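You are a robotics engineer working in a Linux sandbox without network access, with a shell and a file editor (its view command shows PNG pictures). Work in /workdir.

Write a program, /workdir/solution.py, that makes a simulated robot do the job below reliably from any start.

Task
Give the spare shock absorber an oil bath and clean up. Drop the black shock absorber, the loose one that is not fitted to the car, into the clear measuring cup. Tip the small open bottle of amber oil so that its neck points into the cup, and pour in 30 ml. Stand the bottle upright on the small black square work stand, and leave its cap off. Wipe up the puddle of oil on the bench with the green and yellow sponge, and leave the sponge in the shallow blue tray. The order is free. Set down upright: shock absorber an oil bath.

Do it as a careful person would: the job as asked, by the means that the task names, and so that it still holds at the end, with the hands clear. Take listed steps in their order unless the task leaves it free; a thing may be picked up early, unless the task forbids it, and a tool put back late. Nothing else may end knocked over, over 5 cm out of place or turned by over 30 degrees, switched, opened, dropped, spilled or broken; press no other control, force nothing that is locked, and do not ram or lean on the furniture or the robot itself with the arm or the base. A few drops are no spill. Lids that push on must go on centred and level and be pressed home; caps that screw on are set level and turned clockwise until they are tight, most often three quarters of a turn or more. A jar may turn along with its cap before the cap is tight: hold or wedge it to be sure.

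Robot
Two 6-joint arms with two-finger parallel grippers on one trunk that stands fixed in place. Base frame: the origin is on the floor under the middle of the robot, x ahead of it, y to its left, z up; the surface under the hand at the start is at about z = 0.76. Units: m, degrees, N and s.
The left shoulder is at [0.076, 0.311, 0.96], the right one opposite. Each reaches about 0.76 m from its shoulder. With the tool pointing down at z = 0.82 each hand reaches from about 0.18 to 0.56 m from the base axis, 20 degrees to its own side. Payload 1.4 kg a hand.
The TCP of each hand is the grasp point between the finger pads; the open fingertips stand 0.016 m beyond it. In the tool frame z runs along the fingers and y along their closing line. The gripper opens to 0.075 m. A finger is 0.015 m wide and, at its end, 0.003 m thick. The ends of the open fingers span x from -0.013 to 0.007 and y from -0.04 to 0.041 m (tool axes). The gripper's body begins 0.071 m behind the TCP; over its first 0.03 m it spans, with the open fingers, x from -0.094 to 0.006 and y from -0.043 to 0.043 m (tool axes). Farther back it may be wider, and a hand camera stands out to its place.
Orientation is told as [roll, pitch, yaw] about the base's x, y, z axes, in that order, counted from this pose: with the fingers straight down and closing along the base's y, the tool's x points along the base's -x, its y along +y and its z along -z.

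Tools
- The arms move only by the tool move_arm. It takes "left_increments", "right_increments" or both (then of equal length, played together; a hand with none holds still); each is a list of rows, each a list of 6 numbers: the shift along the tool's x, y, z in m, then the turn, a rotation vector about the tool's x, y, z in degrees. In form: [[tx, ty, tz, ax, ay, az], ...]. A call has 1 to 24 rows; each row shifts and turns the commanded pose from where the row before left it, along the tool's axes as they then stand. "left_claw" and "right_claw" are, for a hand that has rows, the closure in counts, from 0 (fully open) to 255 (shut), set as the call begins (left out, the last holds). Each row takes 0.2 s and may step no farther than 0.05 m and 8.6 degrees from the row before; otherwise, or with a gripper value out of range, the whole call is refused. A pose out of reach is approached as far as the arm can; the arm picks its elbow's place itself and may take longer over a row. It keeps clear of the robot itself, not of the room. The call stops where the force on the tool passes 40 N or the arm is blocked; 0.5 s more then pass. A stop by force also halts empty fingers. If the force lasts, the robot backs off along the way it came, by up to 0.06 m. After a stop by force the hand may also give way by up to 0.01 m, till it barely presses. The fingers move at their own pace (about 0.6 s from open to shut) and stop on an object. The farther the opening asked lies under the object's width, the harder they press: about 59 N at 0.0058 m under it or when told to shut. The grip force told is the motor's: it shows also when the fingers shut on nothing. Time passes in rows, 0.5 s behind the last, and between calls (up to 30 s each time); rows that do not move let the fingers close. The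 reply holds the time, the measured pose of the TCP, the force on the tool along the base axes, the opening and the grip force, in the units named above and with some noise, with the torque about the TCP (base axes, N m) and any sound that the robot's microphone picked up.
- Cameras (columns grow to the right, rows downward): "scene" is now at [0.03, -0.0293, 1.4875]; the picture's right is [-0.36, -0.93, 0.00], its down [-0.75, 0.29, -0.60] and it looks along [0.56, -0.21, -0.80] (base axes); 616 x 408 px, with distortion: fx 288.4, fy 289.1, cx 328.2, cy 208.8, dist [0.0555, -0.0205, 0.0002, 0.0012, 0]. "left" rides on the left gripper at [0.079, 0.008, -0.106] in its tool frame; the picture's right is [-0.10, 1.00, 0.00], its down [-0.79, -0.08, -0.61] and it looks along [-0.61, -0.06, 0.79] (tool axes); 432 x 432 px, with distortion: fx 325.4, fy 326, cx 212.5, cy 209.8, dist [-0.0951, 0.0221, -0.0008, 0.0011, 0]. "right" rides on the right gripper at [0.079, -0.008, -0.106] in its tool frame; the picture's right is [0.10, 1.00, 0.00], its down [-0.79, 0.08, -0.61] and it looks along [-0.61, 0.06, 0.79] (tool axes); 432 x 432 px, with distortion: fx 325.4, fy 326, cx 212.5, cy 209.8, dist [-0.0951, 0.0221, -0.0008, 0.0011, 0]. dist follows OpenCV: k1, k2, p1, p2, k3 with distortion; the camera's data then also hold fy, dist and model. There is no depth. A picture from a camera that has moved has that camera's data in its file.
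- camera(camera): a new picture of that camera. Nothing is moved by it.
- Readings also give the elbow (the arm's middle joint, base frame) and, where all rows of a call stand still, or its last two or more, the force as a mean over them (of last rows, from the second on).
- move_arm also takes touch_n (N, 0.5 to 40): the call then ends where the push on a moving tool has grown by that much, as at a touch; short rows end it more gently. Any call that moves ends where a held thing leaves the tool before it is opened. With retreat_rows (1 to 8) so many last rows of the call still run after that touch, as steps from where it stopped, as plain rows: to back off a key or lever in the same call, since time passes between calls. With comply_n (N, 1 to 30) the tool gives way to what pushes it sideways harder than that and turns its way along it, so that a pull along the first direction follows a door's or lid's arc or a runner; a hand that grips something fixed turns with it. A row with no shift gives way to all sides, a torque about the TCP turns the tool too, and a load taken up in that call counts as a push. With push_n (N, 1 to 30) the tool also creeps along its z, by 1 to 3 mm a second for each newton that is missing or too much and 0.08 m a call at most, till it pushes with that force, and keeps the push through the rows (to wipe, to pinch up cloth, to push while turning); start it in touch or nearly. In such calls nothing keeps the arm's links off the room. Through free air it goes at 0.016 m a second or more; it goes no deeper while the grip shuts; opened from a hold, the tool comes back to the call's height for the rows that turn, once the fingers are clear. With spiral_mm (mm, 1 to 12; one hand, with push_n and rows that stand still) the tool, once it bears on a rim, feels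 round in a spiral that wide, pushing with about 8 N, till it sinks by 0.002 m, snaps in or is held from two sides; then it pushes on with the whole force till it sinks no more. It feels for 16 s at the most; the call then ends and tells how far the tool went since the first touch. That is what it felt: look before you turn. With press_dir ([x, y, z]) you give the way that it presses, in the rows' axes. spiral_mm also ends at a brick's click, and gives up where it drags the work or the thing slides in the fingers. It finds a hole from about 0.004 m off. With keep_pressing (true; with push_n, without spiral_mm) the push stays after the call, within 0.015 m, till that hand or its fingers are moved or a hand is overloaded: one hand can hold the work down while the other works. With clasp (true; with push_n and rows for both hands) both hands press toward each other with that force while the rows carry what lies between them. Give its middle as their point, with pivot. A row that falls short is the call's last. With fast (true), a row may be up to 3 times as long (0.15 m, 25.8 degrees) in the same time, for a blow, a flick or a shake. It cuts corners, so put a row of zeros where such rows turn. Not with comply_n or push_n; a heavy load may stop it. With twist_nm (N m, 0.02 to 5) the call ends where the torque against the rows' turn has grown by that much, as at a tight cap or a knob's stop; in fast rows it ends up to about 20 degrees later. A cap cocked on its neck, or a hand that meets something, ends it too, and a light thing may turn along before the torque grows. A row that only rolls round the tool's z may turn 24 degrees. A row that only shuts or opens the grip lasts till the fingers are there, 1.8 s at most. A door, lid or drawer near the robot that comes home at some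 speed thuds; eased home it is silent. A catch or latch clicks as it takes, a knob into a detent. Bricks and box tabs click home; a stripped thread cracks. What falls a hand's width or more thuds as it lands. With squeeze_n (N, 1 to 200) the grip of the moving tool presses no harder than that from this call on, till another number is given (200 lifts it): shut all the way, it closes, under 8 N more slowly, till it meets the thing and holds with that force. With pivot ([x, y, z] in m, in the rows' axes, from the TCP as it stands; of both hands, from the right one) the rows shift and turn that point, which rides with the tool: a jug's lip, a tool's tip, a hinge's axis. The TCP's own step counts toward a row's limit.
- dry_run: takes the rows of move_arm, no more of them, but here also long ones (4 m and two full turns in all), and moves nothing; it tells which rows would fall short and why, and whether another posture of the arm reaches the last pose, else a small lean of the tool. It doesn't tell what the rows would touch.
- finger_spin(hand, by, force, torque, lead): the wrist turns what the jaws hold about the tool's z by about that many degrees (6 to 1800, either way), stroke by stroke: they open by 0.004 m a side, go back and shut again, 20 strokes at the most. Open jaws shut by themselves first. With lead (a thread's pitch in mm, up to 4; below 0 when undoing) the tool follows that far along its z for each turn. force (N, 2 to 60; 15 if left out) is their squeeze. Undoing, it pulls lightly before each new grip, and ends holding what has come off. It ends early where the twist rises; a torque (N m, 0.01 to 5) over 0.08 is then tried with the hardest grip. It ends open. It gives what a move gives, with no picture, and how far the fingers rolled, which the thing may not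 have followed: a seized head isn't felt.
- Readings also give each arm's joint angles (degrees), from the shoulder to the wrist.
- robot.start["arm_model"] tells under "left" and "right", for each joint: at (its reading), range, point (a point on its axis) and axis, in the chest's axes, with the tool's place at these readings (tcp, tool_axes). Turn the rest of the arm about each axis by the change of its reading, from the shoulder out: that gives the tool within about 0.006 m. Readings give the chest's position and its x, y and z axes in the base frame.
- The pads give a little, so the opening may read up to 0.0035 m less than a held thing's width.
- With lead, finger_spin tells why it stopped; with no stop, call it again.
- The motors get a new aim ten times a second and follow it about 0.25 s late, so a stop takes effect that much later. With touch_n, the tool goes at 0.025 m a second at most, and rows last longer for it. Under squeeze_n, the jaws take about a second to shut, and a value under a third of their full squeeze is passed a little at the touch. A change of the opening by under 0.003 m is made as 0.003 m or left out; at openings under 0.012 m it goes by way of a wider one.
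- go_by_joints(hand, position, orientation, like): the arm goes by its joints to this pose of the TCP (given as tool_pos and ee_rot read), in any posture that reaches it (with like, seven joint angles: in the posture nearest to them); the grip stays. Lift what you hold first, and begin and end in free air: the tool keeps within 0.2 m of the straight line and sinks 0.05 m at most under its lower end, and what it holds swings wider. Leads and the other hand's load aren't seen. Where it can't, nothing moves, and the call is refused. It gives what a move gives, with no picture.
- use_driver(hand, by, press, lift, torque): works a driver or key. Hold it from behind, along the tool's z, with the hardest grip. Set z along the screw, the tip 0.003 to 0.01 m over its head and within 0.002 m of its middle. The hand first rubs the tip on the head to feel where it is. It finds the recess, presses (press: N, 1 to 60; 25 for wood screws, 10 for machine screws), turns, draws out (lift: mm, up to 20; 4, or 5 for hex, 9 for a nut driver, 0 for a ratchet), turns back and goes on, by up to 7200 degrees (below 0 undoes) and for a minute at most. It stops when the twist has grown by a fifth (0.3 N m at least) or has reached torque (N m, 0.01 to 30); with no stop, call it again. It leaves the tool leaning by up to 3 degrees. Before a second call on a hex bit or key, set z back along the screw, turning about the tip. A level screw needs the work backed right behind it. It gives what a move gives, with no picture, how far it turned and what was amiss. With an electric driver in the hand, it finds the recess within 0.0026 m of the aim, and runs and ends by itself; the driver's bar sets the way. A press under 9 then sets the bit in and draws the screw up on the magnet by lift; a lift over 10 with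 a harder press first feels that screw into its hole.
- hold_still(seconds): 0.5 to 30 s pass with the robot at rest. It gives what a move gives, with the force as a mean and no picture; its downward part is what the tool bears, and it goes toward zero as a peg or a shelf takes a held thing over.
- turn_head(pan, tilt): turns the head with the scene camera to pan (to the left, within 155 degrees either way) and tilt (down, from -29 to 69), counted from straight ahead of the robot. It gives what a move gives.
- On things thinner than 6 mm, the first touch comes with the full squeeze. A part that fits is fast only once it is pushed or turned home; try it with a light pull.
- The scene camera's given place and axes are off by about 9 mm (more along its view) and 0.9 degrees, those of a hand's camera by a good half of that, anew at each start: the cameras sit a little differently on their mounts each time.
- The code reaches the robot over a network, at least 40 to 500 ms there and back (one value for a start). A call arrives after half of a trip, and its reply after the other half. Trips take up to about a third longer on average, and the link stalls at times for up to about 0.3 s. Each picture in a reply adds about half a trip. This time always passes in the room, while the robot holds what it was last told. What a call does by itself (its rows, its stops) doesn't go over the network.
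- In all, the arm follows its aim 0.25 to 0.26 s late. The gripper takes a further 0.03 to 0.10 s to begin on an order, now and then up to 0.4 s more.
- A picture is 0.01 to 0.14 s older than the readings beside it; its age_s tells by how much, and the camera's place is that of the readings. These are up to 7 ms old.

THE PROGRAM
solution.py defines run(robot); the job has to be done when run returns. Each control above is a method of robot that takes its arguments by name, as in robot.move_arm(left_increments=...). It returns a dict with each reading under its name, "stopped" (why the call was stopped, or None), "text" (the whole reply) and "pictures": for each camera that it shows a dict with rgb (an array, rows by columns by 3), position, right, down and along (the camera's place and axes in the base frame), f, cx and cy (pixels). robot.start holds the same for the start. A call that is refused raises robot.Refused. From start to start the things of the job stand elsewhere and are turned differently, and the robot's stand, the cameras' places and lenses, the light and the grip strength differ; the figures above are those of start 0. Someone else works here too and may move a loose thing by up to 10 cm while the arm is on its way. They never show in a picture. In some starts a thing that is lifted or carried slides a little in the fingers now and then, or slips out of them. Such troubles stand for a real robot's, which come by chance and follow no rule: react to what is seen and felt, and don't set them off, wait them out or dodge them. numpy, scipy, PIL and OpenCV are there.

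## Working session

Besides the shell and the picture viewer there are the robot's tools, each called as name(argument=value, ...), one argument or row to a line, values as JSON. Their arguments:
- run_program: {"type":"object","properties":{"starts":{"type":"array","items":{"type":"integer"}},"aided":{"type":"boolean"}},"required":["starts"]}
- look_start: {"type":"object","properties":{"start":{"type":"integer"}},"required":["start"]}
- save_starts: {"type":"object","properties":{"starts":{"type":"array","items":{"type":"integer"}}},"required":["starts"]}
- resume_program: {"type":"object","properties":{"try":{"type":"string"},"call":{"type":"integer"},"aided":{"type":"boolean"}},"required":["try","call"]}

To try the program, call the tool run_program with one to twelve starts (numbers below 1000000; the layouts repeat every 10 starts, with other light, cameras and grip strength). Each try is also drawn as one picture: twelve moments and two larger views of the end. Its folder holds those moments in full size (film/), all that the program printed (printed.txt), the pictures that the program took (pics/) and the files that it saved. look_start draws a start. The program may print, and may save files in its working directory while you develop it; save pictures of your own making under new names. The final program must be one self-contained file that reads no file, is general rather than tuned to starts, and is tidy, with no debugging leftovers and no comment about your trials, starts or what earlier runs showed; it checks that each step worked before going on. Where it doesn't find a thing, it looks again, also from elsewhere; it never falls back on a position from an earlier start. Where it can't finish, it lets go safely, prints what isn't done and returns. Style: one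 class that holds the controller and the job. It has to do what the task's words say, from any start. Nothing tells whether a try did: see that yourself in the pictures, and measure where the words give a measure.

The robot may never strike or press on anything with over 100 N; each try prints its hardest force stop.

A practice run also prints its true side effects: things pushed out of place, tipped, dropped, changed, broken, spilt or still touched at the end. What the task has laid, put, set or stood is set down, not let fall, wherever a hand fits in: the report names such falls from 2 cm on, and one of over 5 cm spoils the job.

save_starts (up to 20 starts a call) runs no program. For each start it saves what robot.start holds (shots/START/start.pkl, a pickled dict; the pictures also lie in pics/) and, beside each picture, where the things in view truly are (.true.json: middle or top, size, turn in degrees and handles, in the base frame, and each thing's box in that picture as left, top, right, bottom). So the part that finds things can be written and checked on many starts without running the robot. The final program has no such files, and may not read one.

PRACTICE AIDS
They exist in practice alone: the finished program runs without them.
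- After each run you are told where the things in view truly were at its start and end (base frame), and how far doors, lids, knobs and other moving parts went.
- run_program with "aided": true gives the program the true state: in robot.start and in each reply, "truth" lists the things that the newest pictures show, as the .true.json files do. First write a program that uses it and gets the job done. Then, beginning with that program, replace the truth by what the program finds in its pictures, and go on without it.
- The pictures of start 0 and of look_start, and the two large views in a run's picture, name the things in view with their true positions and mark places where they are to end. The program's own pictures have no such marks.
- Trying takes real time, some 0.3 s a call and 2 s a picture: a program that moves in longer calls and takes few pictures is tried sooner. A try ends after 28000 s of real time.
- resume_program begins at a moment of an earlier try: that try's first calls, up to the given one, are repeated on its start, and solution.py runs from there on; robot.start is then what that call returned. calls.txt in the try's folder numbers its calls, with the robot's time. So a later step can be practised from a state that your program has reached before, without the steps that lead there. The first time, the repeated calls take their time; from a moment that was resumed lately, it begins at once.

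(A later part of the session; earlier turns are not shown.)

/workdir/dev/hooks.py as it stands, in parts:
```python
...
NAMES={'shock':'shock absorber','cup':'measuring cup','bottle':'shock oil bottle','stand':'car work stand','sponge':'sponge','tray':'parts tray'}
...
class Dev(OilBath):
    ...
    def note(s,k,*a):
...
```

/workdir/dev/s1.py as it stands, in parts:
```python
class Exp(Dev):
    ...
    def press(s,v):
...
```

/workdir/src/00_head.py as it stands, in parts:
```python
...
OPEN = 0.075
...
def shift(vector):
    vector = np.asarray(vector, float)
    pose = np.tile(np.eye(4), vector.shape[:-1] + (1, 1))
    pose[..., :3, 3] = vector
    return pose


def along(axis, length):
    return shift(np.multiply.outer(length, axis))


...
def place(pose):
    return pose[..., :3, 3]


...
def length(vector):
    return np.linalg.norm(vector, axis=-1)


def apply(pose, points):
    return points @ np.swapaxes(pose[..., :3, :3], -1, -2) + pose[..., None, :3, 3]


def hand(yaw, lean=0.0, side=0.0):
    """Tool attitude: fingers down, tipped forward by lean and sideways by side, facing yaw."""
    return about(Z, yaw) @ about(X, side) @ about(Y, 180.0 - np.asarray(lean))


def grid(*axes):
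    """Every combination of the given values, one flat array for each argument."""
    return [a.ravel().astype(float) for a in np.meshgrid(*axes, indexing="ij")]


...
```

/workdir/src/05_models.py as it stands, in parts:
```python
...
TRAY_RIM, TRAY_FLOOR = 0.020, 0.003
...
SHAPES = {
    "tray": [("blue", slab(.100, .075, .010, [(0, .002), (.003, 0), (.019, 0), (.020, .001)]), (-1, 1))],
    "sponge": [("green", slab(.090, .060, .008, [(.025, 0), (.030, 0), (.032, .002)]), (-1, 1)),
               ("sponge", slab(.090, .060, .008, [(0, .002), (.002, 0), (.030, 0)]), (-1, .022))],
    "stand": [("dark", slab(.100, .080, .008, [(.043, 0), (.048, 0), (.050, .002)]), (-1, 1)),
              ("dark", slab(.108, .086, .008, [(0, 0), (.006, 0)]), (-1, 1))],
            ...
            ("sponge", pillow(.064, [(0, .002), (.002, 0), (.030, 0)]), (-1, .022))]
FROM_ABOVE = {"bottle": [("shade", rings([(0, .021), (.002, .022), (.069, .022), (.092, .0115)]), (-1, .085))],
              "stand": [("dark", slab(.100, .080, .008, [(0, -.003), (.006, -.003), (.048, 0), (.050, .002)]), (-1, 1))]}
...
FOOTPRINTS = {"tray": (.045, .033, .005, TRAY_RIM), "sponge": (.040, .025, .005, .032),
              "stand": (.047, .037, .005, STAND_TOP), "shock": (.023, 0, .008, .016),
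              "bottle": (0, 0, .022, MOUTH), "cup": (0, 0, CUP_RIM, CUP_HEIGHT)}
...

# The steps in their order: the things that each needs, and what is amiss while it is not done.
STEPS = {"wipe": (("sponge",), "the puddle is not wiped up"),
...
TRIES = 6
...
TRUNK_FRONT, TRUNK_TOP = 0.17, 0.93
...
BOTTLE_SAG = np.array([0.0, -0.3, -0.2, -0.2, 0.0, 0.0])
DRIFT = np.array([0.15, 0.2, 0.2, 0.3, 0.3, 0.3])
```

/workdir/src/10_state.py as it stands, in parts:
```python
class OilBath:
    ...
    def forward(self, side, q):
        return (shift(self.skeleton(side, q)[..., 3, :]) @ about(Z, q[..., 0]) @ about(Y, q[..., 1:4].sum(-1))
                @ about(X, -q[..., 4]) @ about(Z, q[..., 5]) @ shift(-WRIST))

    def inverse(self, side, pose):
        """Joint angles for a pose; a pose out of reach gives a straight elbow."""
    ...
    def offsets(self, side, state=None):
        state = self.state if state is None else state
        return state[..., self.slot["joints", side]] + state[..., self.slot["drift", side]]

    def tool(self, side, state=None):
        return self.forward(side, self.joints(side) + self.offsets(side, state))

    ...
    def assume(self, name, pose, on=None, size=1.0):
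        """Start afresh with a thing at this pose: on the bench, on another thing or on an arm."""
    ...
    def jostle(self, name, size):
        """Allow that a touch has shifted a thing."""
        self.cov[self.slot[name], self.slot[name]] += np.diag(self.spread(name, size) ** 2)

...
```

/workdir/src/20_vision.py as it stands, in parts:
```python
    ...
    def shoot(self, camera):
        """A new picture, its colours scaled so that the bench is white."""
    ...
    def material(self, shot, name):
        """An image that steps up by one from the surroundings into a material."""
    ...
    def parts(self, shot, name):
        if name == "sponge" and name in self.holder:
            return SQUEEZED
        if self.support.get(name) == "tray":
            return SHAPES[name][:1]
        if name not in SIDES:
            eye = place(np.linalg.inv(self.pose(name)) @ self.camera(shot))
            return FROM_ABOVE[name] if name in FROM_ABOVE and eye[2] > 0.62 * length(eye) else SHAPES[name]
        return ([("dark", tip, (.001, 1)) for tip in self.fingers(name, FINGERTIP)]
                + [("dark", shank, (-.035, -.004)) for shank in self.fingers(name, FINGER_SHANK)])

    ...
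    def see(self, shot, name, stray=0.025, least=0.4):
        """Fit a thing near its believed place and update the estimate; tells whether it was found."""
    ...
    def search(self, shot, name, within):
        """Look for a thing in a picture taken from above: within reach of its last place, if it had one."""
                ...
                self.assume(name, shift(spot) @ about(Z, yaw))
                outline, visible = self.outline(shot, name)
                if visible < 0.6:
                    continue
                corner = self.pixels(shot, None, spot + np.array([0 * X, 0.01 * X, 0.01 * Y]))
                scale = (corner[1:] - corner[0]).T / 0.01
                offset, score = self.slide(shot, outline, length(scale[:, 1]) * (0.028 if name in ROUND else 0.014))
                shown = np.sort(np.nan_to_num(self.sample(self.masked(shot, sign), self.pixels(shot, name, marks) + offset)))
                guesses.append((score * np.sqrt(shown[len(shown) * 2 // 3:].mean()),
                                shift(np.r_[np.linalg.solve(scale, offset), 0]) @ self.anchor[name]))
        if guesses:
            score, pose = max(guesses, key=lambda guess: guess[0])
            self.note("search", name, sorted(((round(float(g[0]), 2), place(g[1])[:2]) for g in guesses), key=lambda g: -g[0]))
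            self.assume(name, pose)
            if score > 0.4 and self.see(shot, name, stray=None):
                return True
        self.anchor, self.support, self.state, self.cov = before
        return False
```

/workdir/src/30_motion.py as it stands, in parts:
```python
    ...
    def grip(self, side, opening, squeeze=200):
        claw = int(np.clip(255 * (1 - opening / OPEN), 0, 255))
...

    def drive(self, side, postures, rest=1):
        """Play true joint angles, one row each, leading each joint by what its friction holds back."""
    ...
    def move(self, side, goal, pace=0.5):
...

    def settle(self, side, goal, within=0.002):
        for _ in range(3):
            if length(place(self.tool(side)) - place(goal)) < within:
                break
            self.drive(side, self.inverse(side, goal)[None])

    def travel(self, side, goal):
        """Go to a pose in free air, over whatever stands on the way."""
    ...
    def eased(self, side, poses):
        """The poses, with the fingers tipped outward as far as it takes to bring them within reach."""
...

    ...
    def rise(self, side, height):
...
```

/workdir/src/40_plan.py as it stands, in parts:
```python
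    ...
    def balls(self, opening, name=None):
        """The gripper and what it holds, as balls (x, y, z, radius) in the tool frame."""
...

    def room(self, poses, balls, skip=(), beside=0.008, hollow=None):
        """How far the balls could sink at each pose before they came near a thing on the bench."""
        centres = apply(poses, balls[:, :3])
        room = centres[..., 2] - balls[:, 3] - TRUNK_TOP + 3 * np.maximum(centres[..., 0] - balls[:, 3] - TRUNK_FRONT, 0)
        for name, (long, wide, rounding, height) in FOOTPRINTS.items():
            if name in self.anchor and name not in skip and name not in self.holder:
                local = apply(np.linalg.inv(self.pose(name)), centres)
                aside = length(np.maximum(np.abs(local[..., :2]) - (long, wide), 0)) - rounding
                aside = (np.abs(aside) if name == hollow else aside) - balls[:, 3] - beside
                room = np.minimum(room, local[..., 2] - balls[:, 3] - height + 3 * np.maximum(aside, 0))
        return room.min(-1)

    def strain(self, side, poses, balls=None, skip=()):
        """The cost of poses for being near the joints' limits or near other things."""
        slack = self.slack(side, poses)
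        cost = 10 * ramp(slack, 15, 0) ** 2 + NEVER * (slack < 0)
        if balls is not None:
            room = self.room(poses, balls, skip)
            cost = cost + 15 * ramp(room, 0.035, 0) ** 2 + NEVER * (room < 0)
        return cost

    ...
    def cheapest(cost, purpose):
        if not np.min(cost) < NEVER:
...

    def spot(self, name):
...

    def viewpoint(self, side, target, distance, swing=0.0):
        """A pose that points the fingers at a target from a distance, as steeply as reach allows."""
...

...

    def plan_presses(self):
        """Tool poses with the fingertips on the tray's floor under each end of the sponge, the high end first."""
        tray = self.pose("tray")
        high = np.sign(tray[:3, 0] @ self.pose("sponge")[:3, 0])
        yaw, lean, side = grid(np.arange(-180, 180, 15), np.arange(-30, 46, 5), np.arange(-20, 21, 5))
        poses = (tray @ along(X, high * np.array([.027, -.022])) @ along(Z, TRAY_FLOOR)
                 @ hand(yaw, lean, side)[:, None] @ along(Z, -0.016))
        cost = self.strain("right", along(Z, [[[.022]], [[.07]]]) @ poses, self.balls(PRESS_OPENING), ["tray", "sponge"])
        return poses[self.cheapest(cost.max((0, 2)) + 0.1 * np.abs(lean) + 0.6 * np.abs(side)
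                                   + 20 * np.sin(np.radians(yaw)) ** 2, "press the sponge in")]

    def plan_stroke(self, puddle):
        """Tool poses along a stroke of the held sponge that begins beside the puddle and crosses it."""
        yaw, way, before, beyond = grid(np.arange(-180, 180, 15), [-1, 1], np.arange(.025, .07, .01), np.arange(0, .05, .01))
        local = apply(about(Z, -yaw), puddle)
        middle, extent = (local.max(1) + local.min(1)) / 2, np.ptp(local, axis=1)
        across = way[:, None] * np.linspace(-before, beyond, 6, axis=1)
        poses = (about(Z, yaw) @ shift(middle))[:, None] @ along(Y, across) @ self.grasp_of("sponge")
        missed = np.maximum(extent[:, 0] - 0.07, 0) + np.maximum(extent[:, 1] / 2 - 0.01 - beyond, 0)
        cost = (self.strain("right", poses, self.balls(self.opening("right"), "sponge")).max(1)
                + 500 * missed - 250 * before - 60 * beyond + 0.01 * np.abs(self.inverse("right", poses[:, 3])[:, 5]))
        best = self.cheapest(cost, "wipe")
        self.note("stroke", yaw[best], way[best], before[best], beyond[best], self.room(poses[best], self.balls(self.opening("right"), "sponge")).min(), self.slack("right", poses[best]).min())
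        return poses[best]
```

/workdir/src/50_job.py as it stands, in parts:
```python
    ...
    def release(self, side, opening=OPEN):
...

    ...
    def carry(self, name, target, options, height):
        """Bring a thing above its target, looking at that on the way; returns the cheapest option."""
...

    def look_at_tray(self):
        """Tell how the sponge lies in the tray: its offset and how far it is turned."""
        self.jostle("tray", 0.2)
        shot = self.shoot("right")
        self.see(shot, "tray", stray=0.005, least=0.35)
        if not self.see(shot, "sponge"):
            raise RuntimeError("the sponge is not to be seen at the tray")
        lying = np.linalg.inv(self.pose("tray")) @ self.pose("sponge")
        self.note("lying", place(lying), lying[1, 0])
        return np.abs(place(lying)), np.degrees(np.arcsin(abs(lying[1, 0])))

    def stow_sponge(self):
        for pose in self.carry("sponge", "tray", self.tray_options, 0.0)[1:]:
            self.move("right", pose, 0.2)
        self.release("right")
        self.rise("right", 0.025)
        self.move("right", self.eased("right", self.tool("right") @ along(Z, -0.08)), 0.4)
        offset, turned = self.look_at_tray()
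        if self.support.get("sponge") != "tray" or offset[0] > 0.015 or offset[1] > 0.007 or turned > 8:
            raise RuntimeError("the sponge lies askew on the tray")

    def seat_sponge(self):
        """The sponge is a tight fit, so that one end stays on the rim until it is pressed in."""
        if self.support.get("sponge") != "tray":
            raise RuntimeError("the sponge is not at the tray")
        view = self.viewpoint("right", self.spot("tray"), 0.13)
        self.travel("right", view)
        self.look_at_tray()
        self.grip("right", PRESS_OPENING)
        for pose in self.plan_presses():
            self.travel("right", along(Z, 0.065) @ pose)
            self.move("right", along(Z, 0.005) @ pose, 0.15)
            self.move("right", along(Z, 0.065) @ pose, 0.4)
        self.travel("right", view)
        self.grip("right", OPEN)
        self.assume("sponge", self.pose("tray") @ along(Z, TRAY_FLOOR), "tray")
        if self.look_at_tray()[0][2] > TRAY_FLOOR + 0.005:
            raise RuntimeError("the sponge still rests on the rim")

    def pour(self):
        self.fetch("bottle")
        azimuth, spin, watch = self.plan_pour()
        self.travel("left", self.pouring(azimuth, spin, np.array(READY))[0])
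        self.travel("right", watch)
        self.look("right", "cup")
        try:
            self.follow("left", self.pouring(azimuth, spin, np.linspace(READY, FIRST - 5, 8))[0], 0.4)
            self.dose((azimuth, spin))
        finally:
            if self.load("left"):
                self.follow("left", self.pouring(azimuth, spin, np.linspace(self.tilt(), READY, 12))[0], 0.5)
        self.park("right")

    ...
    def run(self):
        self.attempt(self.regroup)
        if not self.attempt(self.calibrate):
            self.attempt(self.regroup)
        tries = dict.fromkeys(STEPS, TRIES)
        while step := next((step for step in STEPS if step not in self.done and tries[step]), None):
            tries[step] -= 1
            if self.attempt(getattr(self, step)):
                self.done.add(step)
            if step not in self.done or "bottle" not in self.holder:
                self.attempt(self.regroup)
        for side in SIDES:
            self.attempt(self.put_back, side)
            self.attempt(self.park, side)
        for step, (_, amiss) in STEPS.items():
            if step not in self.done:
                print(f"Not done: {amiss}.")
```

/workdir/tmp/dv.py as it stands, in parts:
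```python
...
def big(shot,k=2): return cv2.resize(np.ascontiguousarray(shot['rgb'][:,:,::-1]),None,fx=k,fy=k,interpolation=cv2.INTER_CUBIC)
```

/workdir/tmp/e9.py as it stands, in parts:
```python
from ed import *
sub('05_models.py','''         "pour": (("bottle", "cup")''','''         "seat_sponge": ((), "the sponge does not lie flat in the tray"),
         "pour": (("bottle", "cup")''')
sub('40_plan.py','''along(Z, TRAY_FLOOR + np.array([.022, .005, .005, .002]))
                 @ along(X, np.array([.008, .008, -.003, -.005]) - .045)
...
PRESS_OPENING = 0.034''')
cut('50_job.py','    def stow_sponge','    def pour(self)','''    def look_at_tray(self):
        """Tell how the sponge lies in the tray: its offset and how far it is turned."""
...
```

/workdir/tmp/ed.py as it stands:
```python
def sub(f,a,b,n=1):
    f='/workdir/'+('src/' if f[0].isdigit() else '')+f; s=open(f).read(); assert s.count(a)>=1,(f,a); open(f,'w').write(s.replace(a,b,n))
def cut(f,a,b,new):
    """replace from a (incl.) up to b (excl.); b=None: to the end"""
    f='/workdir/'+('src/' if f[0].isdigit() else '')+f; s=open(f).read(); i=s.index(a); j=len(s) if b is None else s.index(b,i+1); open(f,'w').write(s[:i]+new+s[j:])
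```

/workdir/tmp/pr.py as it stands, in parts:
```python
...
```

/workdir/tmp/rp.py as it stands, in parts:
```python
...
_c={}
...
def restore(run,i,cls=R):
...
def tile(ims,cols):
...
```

```bash
cd /workdir/tmp; python pr.py 018 4; python fl.py 018 1.033 3
```

```text
50 tip [32.2 -5.7 28.1] cmd-read [ -8.9  -5.6 -30.5] dq [-0.1  3.1  0.5 -0.5 -1.  -0.1] -Jz cm [-0.  51.4 28.3  3.6 -4.9 -0.1] F [0.5, 0.0, 8.2] z 20 traymv [3. 1.] el 40
50 tip [-19.5  -4.2  27.4] cmd-read [ -6.2   0.7 -26.4] dq [ 0.1  2.5  1.3 -2.1  0.   0.2] -Jz cm [-0.  48.9 26.7  2.4 -4.9 -0.1] F [-7.2, -1.2, 7.5] z 19 traymv [0. 0.] el 48
50 tip [33.8 -4.6 28. ] cmd-read [ -9.6  -3.6 -26.3] dq [ 0.1  2.6  0.4  0.  -1.1 -0. ] -Jz cm [-0.  51.9 28.9  4.4 -6.4 -0.1] F [1.2, -0.3, 6.5] z 19 traymv [4. 2.] el 43
50 tip [-16.8  -3.8  28.3] cmd-read [ -8.   -1.3 -26.3] dq [ 0.1  2.6  0.8 -1.  -0.7 -0.2] -Jz cm [-0.  49.5 27.4  3.2 -6.5 -0.1] F [-1.8, -1.3, 7.2] z 19 traymv [3. 1.] el 50
51 tip [-28.9 -13.4  34.8] cmd-read [-14.4  -5.  -36.4] dq [-0.1  3.1  0.8  0.7  1.   0.2] -Jz cm [-0.  56.5 32.8  8.   7.7 -0.1] F [-0.8, 0.1, 7.6] z 22 traymv [9. 0.] el 37
51 tip [ 18.6 -10.3  28.6] cmd-read [ -9.6  -5.5 -27.5] dq [-0.2  2.8 -0.1  0.9  0.7  0.3] -Jz cm [-0.  54.6 31.2  6.6  8.2 -0.1] F [0.5, 1.4, 5.6] z 25 traymv [7. 2.] el 40
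51 tip [ 14.3 -23.   29.8] cmd-read [-10.5  -5.5 -29.1] dq [-0.1  2.6  0.5  0.4  0.2  0.3] -Jz cm [-0.  56.5 33.3  8.7  5.4 -0. ] F [0.0, -0.4, 5.0] z 25 traymv [3. 1.] el 42
51 tip [-33.9 -25.7  32.3] cmd-read [-14.2  -5.6 -34.7] dq [-0.1  2.5  1.8 -0.1  0.4 -0.1] -Jz cm [-0.  58.2 34.4  9.5  4.9 -0. ] F [-3.6, -1.0, 5.4] z 23 traymv [11.  4.] el 35
52 tip [-31.3  -7.8  26.4] cmd-read [-10.9  -1.  -28.5] dq [-0.   2.1  2.2 -1.8  1.  -0.1] -Jz cm [-0.  50.5 28.5  4.3  6.5  0.3] F [-2.6, -0.1, 8.6] z 19 traymv [1. 1.] el 50
52 tip [19.6 -6.2 25.7] cmd-read [ -9.5   0.8 -27.1] dq [ 0.2  2.5  1.2 -1.5  1.1  0.3] -Jz cm [-0.  48.3 27.1  3.4  6.9  0.3] F [0.3, 0.9, 7.8] z 19 traymv [0. 0.] el 56
52 tip [24.2 -2.9 26.8] cmd-read [ -7.2   0.6 -26. ] dq [ 0.1  2.4  1.2 -1.8  0.9 -0.4] -Jz cm [-0.  48.6 27.1  3.2  6.7  0.3] F [-1.6, -0.3, 6.4] z 19 traymv [0. 0.] el 54
52 tip [-24.7  -5.4  27.3] cmd-read [ -8.9  -0.2 -26.7] dq [ 0.1  2.1  1.9 -1.9  0.7 -0.1] -Jz cm [-0.  50.7 28.4  4.2  6.4  0.3] F [-0.3, 1.2, 5.9] z 19 traymv [1. 0.] el 48
54 tip [22.1 -9.1 26.5] cmd-read [-10.9  -2.5 -29.1] dq [-0.1  2.5  0.7  0.1  1.3  0.3] -Jz cm [-0.  54.5 30.3  5.6  9.9  0.6] F [-2.3, -0.5, 5.6] z 19 traymv [ 7. -3.] el 35
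54 tip [-26.6  -9.2  28.1] cmd-read [-12.5   0.4 -32.1] dq [ 0.   2.1  2.1 -1.   1.6 -0. ] -Jz cm [-0.  55.4 31.3  6.6  9.7  0.6] F [4.5, 1.5, 5.8] z 19 traymv [ 6. -1.] el 36
54 tip [ 15.6 -18.   28.6] cmd-read [-12.3  -3.2 -31.2] dq [-0.1  2.2  1.8 -0.8  0.6  0. ] -Jz cm [-0.  56.5 33.1  8.6  6.5 -0.3] F [-1.1, 0.1, 6.8] z 19 traymv [ 6. -1.] el 41
54 tip [-31.9 -20.6  30.4] cmd-read [-13.9  -1.1 -32.6] dq [-0.   2.7  0.8  0.6  0.9  0.4] -Jz cm [-0.  57.7 34.3  9.8  5.9 -0.3] F [-2.0, -0.9, 6.4] z 19 traymv [7. 1.] el 42
55 tip [-39.6  -7.7  36.5] cmd-read [-18.3  -3.8 -39.1] dq [ 0.1  2.9  0.7  2.   0.5 -0.1] -Jz cm [-0.  61.2 38.2 14.   3.6 -0.4] F [-3.5, -0.1, 6.7] z 24 traymv [10.  1.] el 46
55 tip [12.4 -6.9 27.9] cmd-read [-16.1  -2.2 -29.3] dq [0.3 2.1 1.3 0.8 0.2 0.1] -Jz cm [-0.  56.8 35.9 13.1  4.  -0.4] F [-0.9, -0.6, 5.1] z 26 traymv [8. 3.] el 63
55 tip [  1.6 -16.2  27.7] cmd-read [-13.7  -4.3 -28.6] dq [-0.1  1.8  1.9 -0.1  0.5  0.2] -Jz cm [-0.  58.1 36.2 12.7  4.2 -0.3] F [-3.4, -1.4, 6.0] z 26 traymv [4. 2.] el 56
55 tip [-47.3 -18.7  32.6] cmd-read [-15.7  -3.2 -35.1] dq [0.1 2.4 1.1 1.2 0.4 0.4] -Jz cm [-0.  62.3 38.3 13.6  3.7 -0.4] F [-0.2, -0.5, 4.8] z 25 traymv [9. 2.] el 36
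56 tip [ 39.8 -10.   39.6] cmd-read [-18.1  -3.7 -36.8] dq [-0.1  2.6  0.9  1.7 -0.2 -0.2] -Jz cm [-0.  62.3 38.  13.7 -4.2 -0. ] F [-5.1, -0.7, 5.9] z 23 traymv [11.  4.] el 38
56 tip [-15.8  -5.7  27.4] cmd-read [-15.2  -3.  -28.9] dq [-0.2  2.3  0.9  0.9 -0.2 -0.1] -Jz cm [-0.  57.1 35.1 12.5 -4.6 -0.1] F [-1.1, -1.5, 5.1] z 25 traymv [6. 1.] el 60
56 tip [ 54.9 -13.7  36. ] cmd-read [-17.8  -4.8 -40.2] dq [-0.2  3.2  0.1  2.1  0.1 -0.1] -Jz cm [-0.  63.8 39.4 15.  -2.1 -0.1] F [-2.2, 0.5, 5.5] z 23 traymv [6. 4.] el 37
56 tip [  3.9 -14.1  31.1] cmd-read [-14.7  -3.8 -30.4] dq [-0.2  2.3  0.9  0.7 -0.1  0.2] -Jz cm [-0.  59.3 37.1 14.4 -2.5 -0.1] F [-1.4, -0.3, 5.5] z 25 traymv [4. 1.] el 58
57 tip [33.7 -4.2 23.4] cmd-read [ -8.2  -4.8 -21.4] dq [-0.1  2.3  1.1 -1.2 -1.5  0. ] -Jz cm [-0.  40.1 23.7  2.5 -8.4 -0.2] F [-0.4, 0.0, 9.1] z 20 traymv [1. 0.] el 84
57 tip [-16.4  -3.5  24.3] cmd-read [ -5.9  -3.5 -20.8] dq [-0.1  2.5  0.8 -1.6 -1.3 -0.1] -Jz cm [-0.  37.5 22.1  1.3 -8.4 -0.2] F [-2.0, -0.4, 8.9] z 19 traymv [0. 0.] el 89
57 tip [32.2 -0.2 22.7] cmd-read [ -6.8  -3.8 -23. ] dq [ 0.   2.2  1.6 -2.4 -1.4  0.2] -Jz cm [-0.  40.1 23.5  2.2 -8.2 -0.1] F [-0.5, -1.2, 9.0] z 19 traymv [0. 0.] el 83
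57 tip [-18.3  -1.9  23.4] cmd-read [ -5.2  -3.5 -21.1] dq [-0.   2.5  0.9 -2.  -1.4 -0.3] -Jz cm [ 0.  37.6 22.   1.2 -8.4 -0.2] F [-0.9, -2.3, 9.8] z 19 traymv [0. 1.] el 88
58 tip [26.4  0.4 23.4] cmd-read [ -3.2  -0.4 -22.4] dq [ 0.   2.3  0.7 -1.7  0.2 -0.2] -Jz cm [-0.  48.6 25.9  1.1  0.6  0.1] F [1.0, 1.1, 7.1] z 20 traymv [-2.  0.] el 41
58 tip [-23.2  -0.5  23.7] cmd-read [ -2.3  -1.2 -22.8] dq [ 0.   2.6  0.9 -2.5 -0.3  0.1] -Jz cm [-0.  43.7 24.6  1.1  0.6  0.1] F [-2.0, 0.4, 8.3] z 19 traymv [0. 0.] el 65
58 tip [25.5  0.4 22.4] cmd-read [ -3.6   1.  -27.3] dq [ 0.2  2.9  0.7 -2.1 -0.  -0.1] -Jz cm [-0.  48.1 25.6  0.9  0.6  0.1] F [-2.3, 0.4, 8.2] z 19 traymv [0. 0.] el 43
58 tip [-22.8   0.4  23.8] cmd-read [ -1.7  -0.7 -22.5] dq [-0.1  2.8  0.4 -2.   0.2 -0.3] -Jz cm [-0.  43.3 24.4  1.   0.6  0.1] F [-1.2, -0.9, 7.9] z 19 traymv [0. 0.] el 66
59 tip [31.  -6.6 29.2] cmd-read [ -8.2  -3.7 -28.3] dq [-0.1  2.5  0.7 -0.6 -1.6  0.4] -Jz cm [ -0.   52.6  28.6   4.  -10.6   0. ] F [-2.8, -0.2, 4.9] z 20 traymv [2. 0.] el 38
59 tip [-18.5  -5.   27.1] cmd-read [ -8.3  -2.6 -28.7] dq [ 0.   2.3  1.2 -1.4 -1.9  0.4] -Jz cm [ -0.   50.4  26.9   2.6 -10.9   0.1] F [0.8, -0.6, 5.9] z 19 traymv [2. 1.] el 42
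59 tip [32.7 -3.7 28.9] cmd-read [ -9.6  -2.8 -31.3] dq [-0.   2.4  1.3 -1.1 -1.8  0.3] -Jz cm [ -0.   52.7  28.6   4.1 -11.9   0.1] F [-3.5, 0.2, 6.1] z 19 traymv [3. 1.] el 38
59 tip [-14.4  -3.9  28. ] cmd-read [-10.3  -0.2 -29.3] dq [ 0.1  2.3  1.4 -0.9 -1.7  0.5] -Jz cm [ -0.   50.8  27.    2.8 -12.2   0. ] F [0.6, -0.6, 5.5] z 19 traymv [5. 4.] el 42
50 13 z27 [-0. -2.] mv [ 0. -3.] | tray 1 0.57 | sp 1 0.85 [ 3. -2.  8.] [ 0. -7. -0.]
50 15 z27 [-0. -2.] mv [ 0. -3.] | tray 1 0.62 | sp 1 0.99 [ 0.  2. 15.] [-2. -9. -0.]
50 16 z20 [ 0. -2.] mv [ 5. -3.] | tray 1 0.8 | sp 1 0.99 [-3.  0.  7.] [-2.  1. -0.]
51 13 z27 [2. 1.] mv [-3.  2.] | tray 1 0.83 | sp 1 0.82 [ 3. -1. 16.] [-0.  8.  1.]
51 15 z27 [2. 1.] mv [-3.  2.] | tray 1 0.71 | sp 1 0.99 [-3.  3. 15.] [-1.  9.  1.]
51 16 z27 [2. 1.] mv [13.  4.] | tray 0 0.28 | sp 1 0.97 [-14. -11.  14.] [-2. 11. -1.]
52 13 z27 [0. 0.] mv [2. 1.] | tray 1 0.49 | sp 1 0.99 [ 5.  0. 16.] [0. 8. 0.]
52 15 z27 [0. 0.] mv [2. 1.] | tray 1 0.68 | sp 1 0.99 [-2.  2. 13.] [-3. 10. -0.]
52 16 z20 [-1.  2.] mv [6. 1.] | tray 1 0.66 | sp 1 0.98 [1. 1. 6.] [-2. -1.  0.]
54 13 z27 [-1. -2.] mv [-3. -3.] | tray 1 0.73 | sp 1 0.93 [ 2. -2.  7.] [-2. -7. -1.]
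54 15 z27 [-1. -2.] mv [-3. -3.] | tray 1 0.73 | sp 1 0.99 [ 3. -1.  9.] [ -2. -10.  -1.]
54 16 z20 [ 0. -2.] mv [ 8. -7.] | tray 0 0.24 | sp 1 0.99 [-8. -9.  4.] [-2. -0.  1.]
55 13 z27 [-2. -2.] mv [0. 0.] | tray 1 0.76 | sp 1 1.0 [ 4. -0. 16.] [-0.  9.  1.]
55 15 z27 [-2. -2.] mv [0. 0.] | tray 1 0.78 | sp 1 0.99 [ 2.  3. 17.] [-1.  9.  1.]
55 16 z28 [-5. -1.] mv [17.  5.] | tray 0 0.18 | sp 1 0.98 [-20.  -6.  14.] [-1. 10. -2.]
56 13 z27 [0. 0.] mv [0. 0.] | tray 0 0.27 | sp 1 0.8 [-5. -2. 14.] [ 0. -8.  0.]
56 15 z27 [0. 0.] mv [0. 0.] | tray 1 0.72 | sp 1 0.98 [-3.  3. 14.] [-0. -8.  0.]
56 16 z27 [ 2. -1.] mv [17.  4.] | tray 0 0.3 | sp 1 0.93 [16. -5. 14.] [-1. -9.  3.]
57 13 z27 [-0.  1.] mv [ 0. -3.] | tray 1 0.72 | sp 1 1.0 [ 3. -1.  7.] [ 0. -7. -1.]
57 15 z27 [-0.  1.] mv [ 0. -3.] | tray 1 0.65 | sp 1 0.98 [1. 0. 9.] [-1. -7. -2.]
57 16 z20 [0. 2.] mv [ 2. -1.] | tray 1 0.67 | sp 1 0.99 [-2. -0.  5.] [-1.  1. -1.]
58 13 z27 [0. 0.] mv [3. 2.] | tray 1 0.41 | sp 1 0.98 [-4. -1. 15.] [ 0. -8.  0.]
58 15 z27 [0. 0.] mv [3. 2.] | tray 1 0.61 | sp 1 0.99 [-2.  1. 16.] [ 0. -7.  0.]
58 16 z20 [0. 0.] mv [0. 1.] | tray 1 0.83 | sp 1 0.99 [-5. -0.  8.] [-1.  4. -0.]
59 13 z27 [0. 0.] mv [ 1. -1.] | tray 1 0.51 | sp 1 1.0 [-3. -1. 13.] [-0. -8.  0.]
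59 15 z27 [0. 0.] mv [ 1. -1.] | tray 1 0.7 | sp 1 0.97 [ 1.  2. 13.] [-2. -9. -0.]
59 16 z20 [-1. -1.] mv [6. 1.] | tray 1 0.76 | sp 1 0.97 [-2.  1.  6.] [-2.  1. -0.]
```

```bash
cd /workdir/tmp; cat > e1.py <<'EOF'
from ed import *
sub('05_models.py','FROM_ABOVE = {','SOAKED = [("green", 1.033 * SHAPES["sponge"][0][1], (-1, 1))]\nFROM_ABOVE = {')
sub('20_vision.py','            return SHAPES[name][:1]\n','            return SOAKED\n')
sub('05_models.py','DRIFT = np','SOFTNESS = np.array([0.4, 0.4, 0.37, 1.1, 1.1, 1.1])\nDRIFT = np')
sub('30_motion.py','    def settle(self','''    def press(self, side, goal, force):
        """Bear straight down with the fingertips: each soft joint is led by what that force bends it."""
        start, q = self.tool(side), self.inverse(side, goal)
        heights = place(self.forward(side, q + np.eye(7, 6)) @ along(Z, 0.016))[:, 2]
        levers = np.degrees(heights[6] - heights[:6])
        self.move(side, self.forward(side, q + force * levers * SOFTNESS), 0.15)
        self.drive(side, np.linspace(self.inverse(side, self.command[side]) + self.offsets(side),
                                     self.inverse(side, start), 6)[1:])

    def settle(self''')
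cut('40_plan.py','    def plan_presses','    def plan_stroke','''    def plan_press(self):
        """The tool's pose with the fingertips sunk into the sponge's higher end, once that lies in the tray."""
        tray, lengthwise = self.pose("tray"), self.pose("sponge")[:3, 0]
        high = np.sign(tray[:3, 0] @ lengthwise * lengthwise[2])
        yaw, lean, side = grid(np.arange(-180, 180, 15), np.arange(-30, 46, 5), np.arange(-20, 21, 5))
        poses = tray @ shift([0.028 * high, 0, 0.024]) @ hand(yaw, lean, side) @ along(Z, -0.016)
        cost = self.strain("right", along(Z, [[0], [.045]]) @ poses, self.balls(PRESS_OPENING), ["tray", "sponge"])
        return poses[self.cheapest(cost.max(0) + 0.1 * np.abs(lean) + 0.6 * np.abs(side)
                                   + 20 * np.sin(np.radians(yaw)) ** 2, "press the sponge in")]

''')
cut('50_job.py','    def look_at_tray','    def pour(self)','''    def look_at_tray(self):
        """Tell how the sponge lies in the tray: how far off its middle, how much turned and how much tipped."""
        self.jostle("tray", 0.2)
        self.jostle("sponge", 0.5)
        shot = self.shoot("right")
        if not self.see(shot, "sponge"):
            raise RuntimeError("the sponge is not to be seen at the tray")
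        self.see(shot, "tray", stray=0.005, least=0.35)
        lying = np.linalg.inv(self.pose("tray")) @ self.pose("sponge")
        self.note("lying", place(lying), np.degrees(lying[1:3, 0]))
        return np.abs(place(lying)), *np.degrees(np.arcsin(np.abs(lying[1:3, 0])))

    def stow_sponge(self):
        for pose in self.carry("sponge", "tray", self.tray_options, 0.0)[1:]:
            self.move("right", pose, 0.2)
        self.release("right")
        self.rise("right", 0.025)
        self.move("right", self.eased("right", self.tool("right") @ along(Z, -0.08)), 0.4)
        offset, turned, _ = self.look_at_tray()
        if self.support.get("sponge") != "tray" or offset[0] > 0.015 or offset[1] > 0.007 or turned > 8:
            raise RuntimeError("the sponge lies askew on the tray")

    def seat_sponge(self):
        """The sponge is a tight fit, so that one end stays on the rim until it is pressed in."""
        if self.support.get("sponge") != "tray":
            raise RuntimeError("the sponge is not at the tray")
        view = self.viewpoint("right", self.spot("tray"), 0.13)
        self.travel("right", view)
        if self.look_at_tray()[2] < FLAT:
            return
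        pose = self.plan_press()
        self.grip("right", PRESS_OPENING)
        self.travel("right", along(Z, 0.045) @ pose)
        self.press("right", pose, 11)
        self.travel("right", view)
        self.grip("right", OPEN)
        self.assume("sponge", self.pose("tray") @ along(Z, TRAY_FLOOR), "tray")
        if self.look_at_tray()[2] > FLAT:
            raise RuntimeError("the sponge still rests on the rim")

''')
cut('05_models.py','# The steps in their order','DOSE =','''# The steps in their order: the things that each needs, its tries, and what is amiss while it is not done.
STEPS = {"wipe": (("sponge",), 6, "the puddle is not wiped up"),
         "stow_sponge": (("sponge", "tray"), 6, "the sponge is not in the tray"),
         "seat_sponge": ((), 3, "the sponge does not lie flat in the tray"),
         "pour": (("bottle", "cup"), 6, "the cup does not hold 30 ml of oil"),
         "stand_bottle": (("bottle", "stand"), 6, "the bottle is not on the work stand"),
         "bathe_shock": (("shock", "cup"), 6, "the shock absorber is not in the cup")}
PRESS_OPENING = 0.034
FLAT = 5.0

''')
sub('50_job.py','tries = dict.fromkeys(STEPS, TRIES)','tries = {step: count for step, (_, count, _) in STEPS.items()}')
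sub('50_job.py','for step, (_, amiss) in','for step, (_, _, amiss) in')
EOF
python e1.py; cat dv.py; head -30 ../runs/018_start53/out.txt
```

```text
import sys,glob; sys.path.insert(0,'/workdir/tmp')
from util import *
exec(''.join(open(f).read() for f in sorted(glob.glob('/workdir/src/*.py'))))
np.set_printoptions(precision=4,suppress=True,linewidth=200)
NAMES={'shock':'shock absorber','cup':'measuring cup','bottle':'shock oil bottle','stand':'car work stand','sponge':'sponge','tray':'parts tray'}
def truepose(t):
    c=t.get('centre') or t['top']; y=t.get('yaw')
    if y is None: d=np.subtract(t['corners'][0],t['corners'][1]); y=heading(d)
    return shift([c[0],c[1],BENCH])@about(Z,float(y))
class Fake:
    def __init__(s,start): s.start=start; s.next=start['pictures']
    def camera(s,camera): return {'pictures':{camera:s.next[camera]}}
def draw(im,job,shot,name,state,edges,k=2):
    pts,px,nr,w,_=edges; m=job.pixels(shot,name,pts,state)
    for a,b,c in zip(m,px,w):
        cv2.circle(im,tuple(((a+.5)*k).astype(int)),1,(0,255,0) if c>.4 else (0,0,255),-1)
        if c>.4 and length(a-b)>1.8: cv2.circle(im,tuple(((b+.5)*k).astype(int)),1,(255,0,255),-1)
def big(shot,k=2): return cv2.resize(np.ascontiguousarray(shot['rgb'][:,:,::-1]),None,fx=k,fy=k,interpolation=cv2.INTER_CUBIC)
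== regroup 0.0
#0 scene t=8.4
  search tray (0.98, array([ 0.54 , -0.156])) (0.28, array([ 0.8495, -0.2591]))
     tray ok q1.00 s0.11 u0.11 e(-13 -7 0) y-1
  search sponge (0.96, array([ 0.42  , -0.1885])) (0.37, array([ 0.6794, -0.1331]))
     sponge ok q0.90 s0.10 u0.10 e(-13 -6 0)
  search stand (0.74, array([0.6038, 0.0886])) (0.36, array([0.8133, 0.2232]))
     stand ok q0.76 s0.05 u0.05 e(-14 -9 0)
  search shock (0.78, array([0.3717, 0.1344])) (0.33, array([ 0.7434, -0.3189]))
     shock ok q0.81 s0.09 u0.09 e(-8 -11 0) y-9
  search bottle (0.65, array([ 0.3952, -0.1607])) (0.6, array([0.5075, 0.1004]))
     bottle ok q0.62 s0.03 u0.03 e(-124 -275 0)
  SEARCH WRONG bottle True [0.521, 0.111, 0.814]
  search cup (1.0, array([0.484, 0.208])) (0.57, array([0.5044, 0.0995]))
     cup ok q1.00 s0.01 u0.01 e(-10 -9 0)
  patch 266 [0.4275 0.0342 0.76  ] 0.0
== calibrate 8.4
#1 left t=14.8
     left ok q0.56 s2.74 u2.73 
     tray ok q0.98 s1.83 u8.51 e(-4 -4 0) y1
     stand NO q0.54 s0.94 e(-5 -6 0)
     cup ok q0.95 s1.66 u2.81 e(-4 -8 0)
#2 left t=18.9
     left ok q0.88 s0.65 u0.65 
     tray ok q0.98 s0.13 u0.12 e(-3 -8 0) y-0
     stand ok q0.68 s0.23 u1.61 e(-4 -5 0)
     bottle NO q0.12 s0.22 e(-116 -277 0)
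#3 left t=22.6
     left ok q0.62 s0.17 u0.17 
     stand NO q0.38 s0.41 e(-4 -5 0)
```

```bash
cd /workdir/tmp; cat > e1.py <<'EOF'
from ed import *
cut('30_motion.py','        self.drive(side, np.linspace(self.inverse(side, self.command','    def settle','        self.move(side, start, 0.4)\n\n')
EOF
python e1.py; cat > v1.py <<'EOF'
from rp import *
j,sh,sees=restore(sys.argv[1],int(sys.argv[2]))
x0,y0,x1,y1=map(int,sys.argv[3].split(',')); K=3
ims=[big(sh,K)[y0*K:y1*K,x0*K:x1*K]]
for m in sys.argv[4].split(','):
    a=j.material(sh,m); a=np.where(np.isnan(a)[...,None],(0,0,255),np.clip(a,0,1.5)[...,None]*(170,170,170)).astype(np.uint8)
    ims.append(cv2.resize(a,None,fx=K,fy=K,interpolation=cv2.INTER_NEAREST)[y0*K:y1*K,x0*K:x1*K])
cv2.imwrite('a.png',tile(ims,2))
EOF
python v1.py 018_start53 0 200,110,460,260 shade,golden,amber
```

```text
(no output)
```

View /workdir/tmp/a.png

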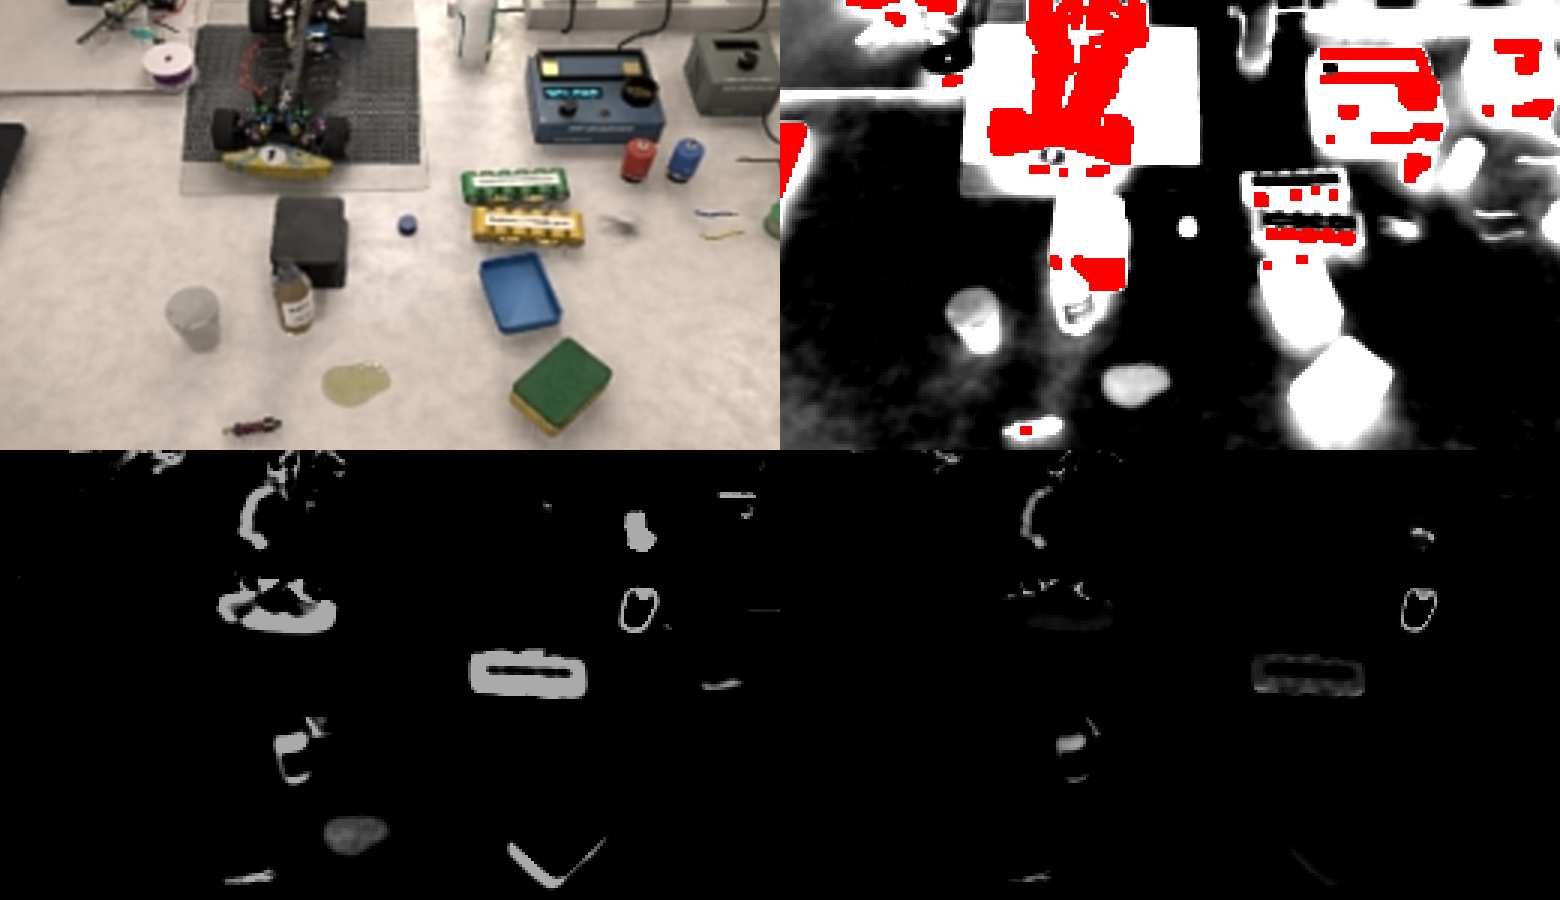

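```bash
cd /workdir/tmp; cat > e1.py <<'EOF'
from ed import *
cut('40_plan.py','    def room(self','    def strain','''    def standing(self, skip):
        return [name for name in self.anchor if name not in skip and name not in self.holder]

    def aside(self, name, points):
        """How far points lie beside a thing's footprint."""
        long, wide, rounding, _ = FOOTPRINTS[name]
        local = apply(np.linalg.inv(self.pose(name)), points)
        return length(np.maximum(np.abs(local[..., :2]) - (long, wide), 0)) - rounding

    def room(self, poses, balls, skip=(), beside=0.008, hollow=None):
        """How far the balls could sink at each pose before they came near a thing on the bench."""
        centres, radii = apply(poses, balls[:, :3]), balls[:, 3]
        above = TRUNK_TOP - 3 * np.maximum(centres[..., 0] - radii - TRUNK_FRONT, 0)
        for name in self.standing(skip):
            aside = np.abs(self.aside(name, centres)) if name == hollow else self.aside(name, centres)
            top = self.spot(name)[2] + FOOTPRINTS[name][3]
            above = np.maximum(above, top - 3 * np.maximum(aside - radii - beside, 0))
        return (centres[..., 2] - radii - above).min(-1)

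''')
sub('20_vision.py','''                guesses.append((score * np.sqrt(shown[len(shown) * 2 // 3:].mean()),
                                shift(np.r_[np.linalg.solve(scale, offset), 0]) @ self.anchor[name]))
''','''                pose = shift(np.r_[np.linalg.solve(scale, offset), 0]) @ self.anchor[name]
                if all(self.aside(other, place(pose)[None]) > sum(FOOTPRINTS[name][1:3]) - 0.007
                       for other in self.standing([name])):
                    guesses.append((score * np.sqrt(shown[len(shown) * 2 // 3:].mean()), pose))
''')
EOF
python e1.py; cat > sm.py <<'EOF'
from rp import *
import rp
class S(R):
    def note(s,k,*a):
        if k=='search': s.g=a[1]
        if k=='see': s.q=a[4]
for f in sorted(glob.glob(f'/workdir/runs/{sys.argv[1]}*/log.pkl')):
    run=f.split('/')[-2]; j,sh,_=restore(run,0,S); o=run
    for name in SHAPES:
        j.q=0; ok=j.search(sh,name,.14); t=j.truth[NAMES[name]]; c=t.get('centre') or t['top']
        good=[g[0] for g in j.g if length(g[1]-c[:2])<.045]; bad=[g for g in j.g if length(g[1]-c[:2])>=.045]
        o+=f"  {name} {good[0] if good else 0:.2f}/{bad[0][0] if bad else 0:.2f} q{j.q:.2f}"+('' if ok else ' NO')+(' at %s'%bad[0][1].round(2) if bad and bad[0][0]>.7*(good[0] if good else 0) else '')
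    print(o,flush=True); rp._c.clear()
EOF
(python sm.py 016 > o1.txt &  python sm.py 01[78] > o2.txt; wait); cat o1.txt o2.txt
```

```text
016_start30  tray 0.99/0.16 q1.00  sponge 0.90/0.34 q0.97  stand 0.86/0.30 q0.88  shock 0.82/0.37 q0.90  bottle 0.86/0.44 q0.95  cup 0.81/0.44 q0.83
016_start31  tray 0.95/0.17 q0.99  sponge 0.95/0.32 q0.95  stand 0.82/0.34 q0.84  shock 0.82/0.33 q0.92  bottle 0.92/0.64 q0.94  cup 0.98/0.42 q0.99
016_start32  tray 0.98/0.14 q1.00  sponge 0.94/0.32 q0.79  stand 0.83/0.25 q0.86  shock 0.81/0.35 q0.93  bottle 1.00/0.57 q1.00  cup 0.98/0.48 q0.99
016_start33  tray 0.98/0.30 q1.00  sponge 0.97/0.38 q0.89  stand 0.71/0.33 q0.76  shock 0.81/0.31 q0.85  bottle 0.62/0.46 q0.67 at [0.79 0.25]  cup 1.00/0.45 q1.00
016_start34  tray 1.00/0.00 q1.00  sponge 0.92/0.43 q0.95  stand 0.79/0.25 q0.84  shock 0.89/0.19 q0.96  bottle 0.94/0.78 q0.95 at [ 0.71 -0.05]  cup 0.99/0.39 q0.99
016_start35  tray 0.95/0.00 q1.00  sponge 0.92/0.31 q0.86  stand 0.79/0.33 q0.81  shock 0.80/0.00 q0.89  bottle 0.86/0.62 q0.98 at [ 0.74 -0.08]  cup 0.99/0.40 q0.99
016_start36  tray 0.95/0.00 q1.00  sponge 0.94/0.31 q0.90  stand 0.80/0.35 q0.82  shock 0.80/0.00 q0.88  bottle 1.00/0.45 q0.90  cup 0.99/0.39 q1.00
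016_start37  tray 1.00/0.12 q1.00  sponge 0.93/0.36 q0.84  stand 0.86/0.33 q0.92  shock 0.84/0.40 q0.94  bottle 0.73/0.62 q0.97 at [ 0.65 -0.11]  cup 0.92/0.40 q0.97
016_start38  tray 1.00/0.33 q1.00  sponge 0.95/0.42 q0.87  stand 0.84/0.32 q0.87  shock 0.85/0.29 q0.92  bottle 0.91/0.53 q0.96  cup 1.00/0.44 q1.00
016_start39  tray 0.99/0.13 q1.00  sponge 0.96/0.37 q0.94  stand 0.84/0.28 q0.87  shock 0.82/0.34 q0.92  bottle 1.00/0.50 q0.95  cup 1.00/0.39 q1.00
017_start40  tray 0.99/0.12 q0.99  sponge 0.91/0.33 q0.97  stand 0.75/0.32 q0.86  shock 0.84/0.24 q0.95  bottle 0.87/0.54 q0.97  cup 0.80/0.42 q0.82
017_start43  tray 0.99/0.13 q0.99  sponge 0.95/0.40 q0.91  stand 0.73/0.34 q0.75  shock 0.77/0.30 q0.78  bottle 0.63/0.42 q0.61  cup 1.00/0.44 q1.00
017_start44  tray 0.97/0.15 q1.00  sponge 0.97/0.37 q0.98  stand 0.77/0.34 q0.81  shock 0.91/0.39 q0.97  bottle 0.93/0.57 q0.94  cup 0.99/0.43 q0.99
017_start47  tray 0.99/0.19 q1.00  sponge 0.96/0.36 q0.90  stand 0.81/0.34 q0.88  shock 0.84/0.25 q0.92  bottle 0.90/0.56 q0.99  cup 0.92/0.48 q0.95
017_start48  tray 0.99/0.14 q1.00  sponge 0.96/0.31 q0.89  stand 0.85/0.33 q0.88  shock 0.83/0.39 q0.90  bottle 0.82/0.60 q0.94 at [ 0.66 -0.07]  cup 0.99/0.47 q1.00
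017_start49  tray 0.94/0.18 q1.00  sponge 0.96/0.43 q0.90  stand 0.84/0.38 q0.87  shock 0.78/0.36 q0.90  bottle 1.00/0.54 q0.96  cup 1.00/0.39 q1.00
018_start50  tray 0.91/0.31 q0.99  sponge 0.93/0.34 q0.95  stand 0.82/0.31 q0.85  shock 0.78/0.35 q0.90  bottle 0.76/0.57 q0.93 at [ 0.64 -0.12]  cup 0.82/0.45 q0.83
018_start51  tray 1.00/0.17 q1.00  sponge 0.93/0.39 q0.91  stand 0.77/0.26 q0.82  shock 0.87/0.36 q0.95  bottle 0.95/0.57 q0.95  cup 0.99/0.42 q1.00
018_start52  tray 0.99/0.22 q1.00  sponge 0.94/0.40 q0.93  stand 0.82/0.28 q0.85  shock 0.81/0.35 q0.90  bottle 1.00/0.52 q0.98  cup 0.99/0.38 q1.00
018_start53  tray 0.98/0.28 q1.00  sponge 0.96/0.37 q0.90  stand 0.74/0.36 q0.76  shock 0.78/0.33 q0.81  bottle 0.60/0.49 q0.65 at [ 0.65 -0.12]  cup 1.00/0.44 q1.00
018_start54  tray 0.97/0.00 q0.99  sponge 0.96/0.29 q0.97  stand 0.83/0.36 q0.82  shock 0.85/0.00 q0.96  bottle 0.90/0.58 q0.93  cup 0.97/0.40 q0.98
018_start55  tray 0.87/0.00 q0.99  sponge 0.90/0.33 q0.84  stand 0.83/0.26 q0.86  shock 0.80/0.00 q0.90  bottle 0.96/0.71 q1.00 at [ 0.76 -0.07]  cup 0.99/0.38 q1.00
018_start56  tray 0.98/0.14 q1.00  sponge 0.95/0.34 q0.92  stand 0.81/0.34 q0.81  shock 0.80/0.39 q0.91  bottle 1.00/0.46 q1.00  cup 0.99/0.49 q1.00
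018_start57  tray 0.99/0.13 q1.00  sponge 0.91/0.35 q0.86  stand 0.85/0.31 q0.86  shock 0.83/0.34 q0.92  bottle 0.80/0.60 q0.98 at [ 0.66 -0.1 ]  cup 0.93/0.51 q0.96
018_start58  tray 0.87/0.27 q1.00  sponge 0.97/0.32 q0.95  stand 0.80/0.31 q0.85  shock 0.84/0.31 q0.92  bottle 0.93/0.64 q0.94  cup 0.98/0.45 q1.00
018_start59  tray 0.86/0.11 q1.00  sponge 0.96/0.31 q0.94  stand 0.82/0.34 q0.86  shock 0.77/0.31 q0.92  bottle 1.00/0.56 q1.00  cup 1.00/0.48 q1.00
```

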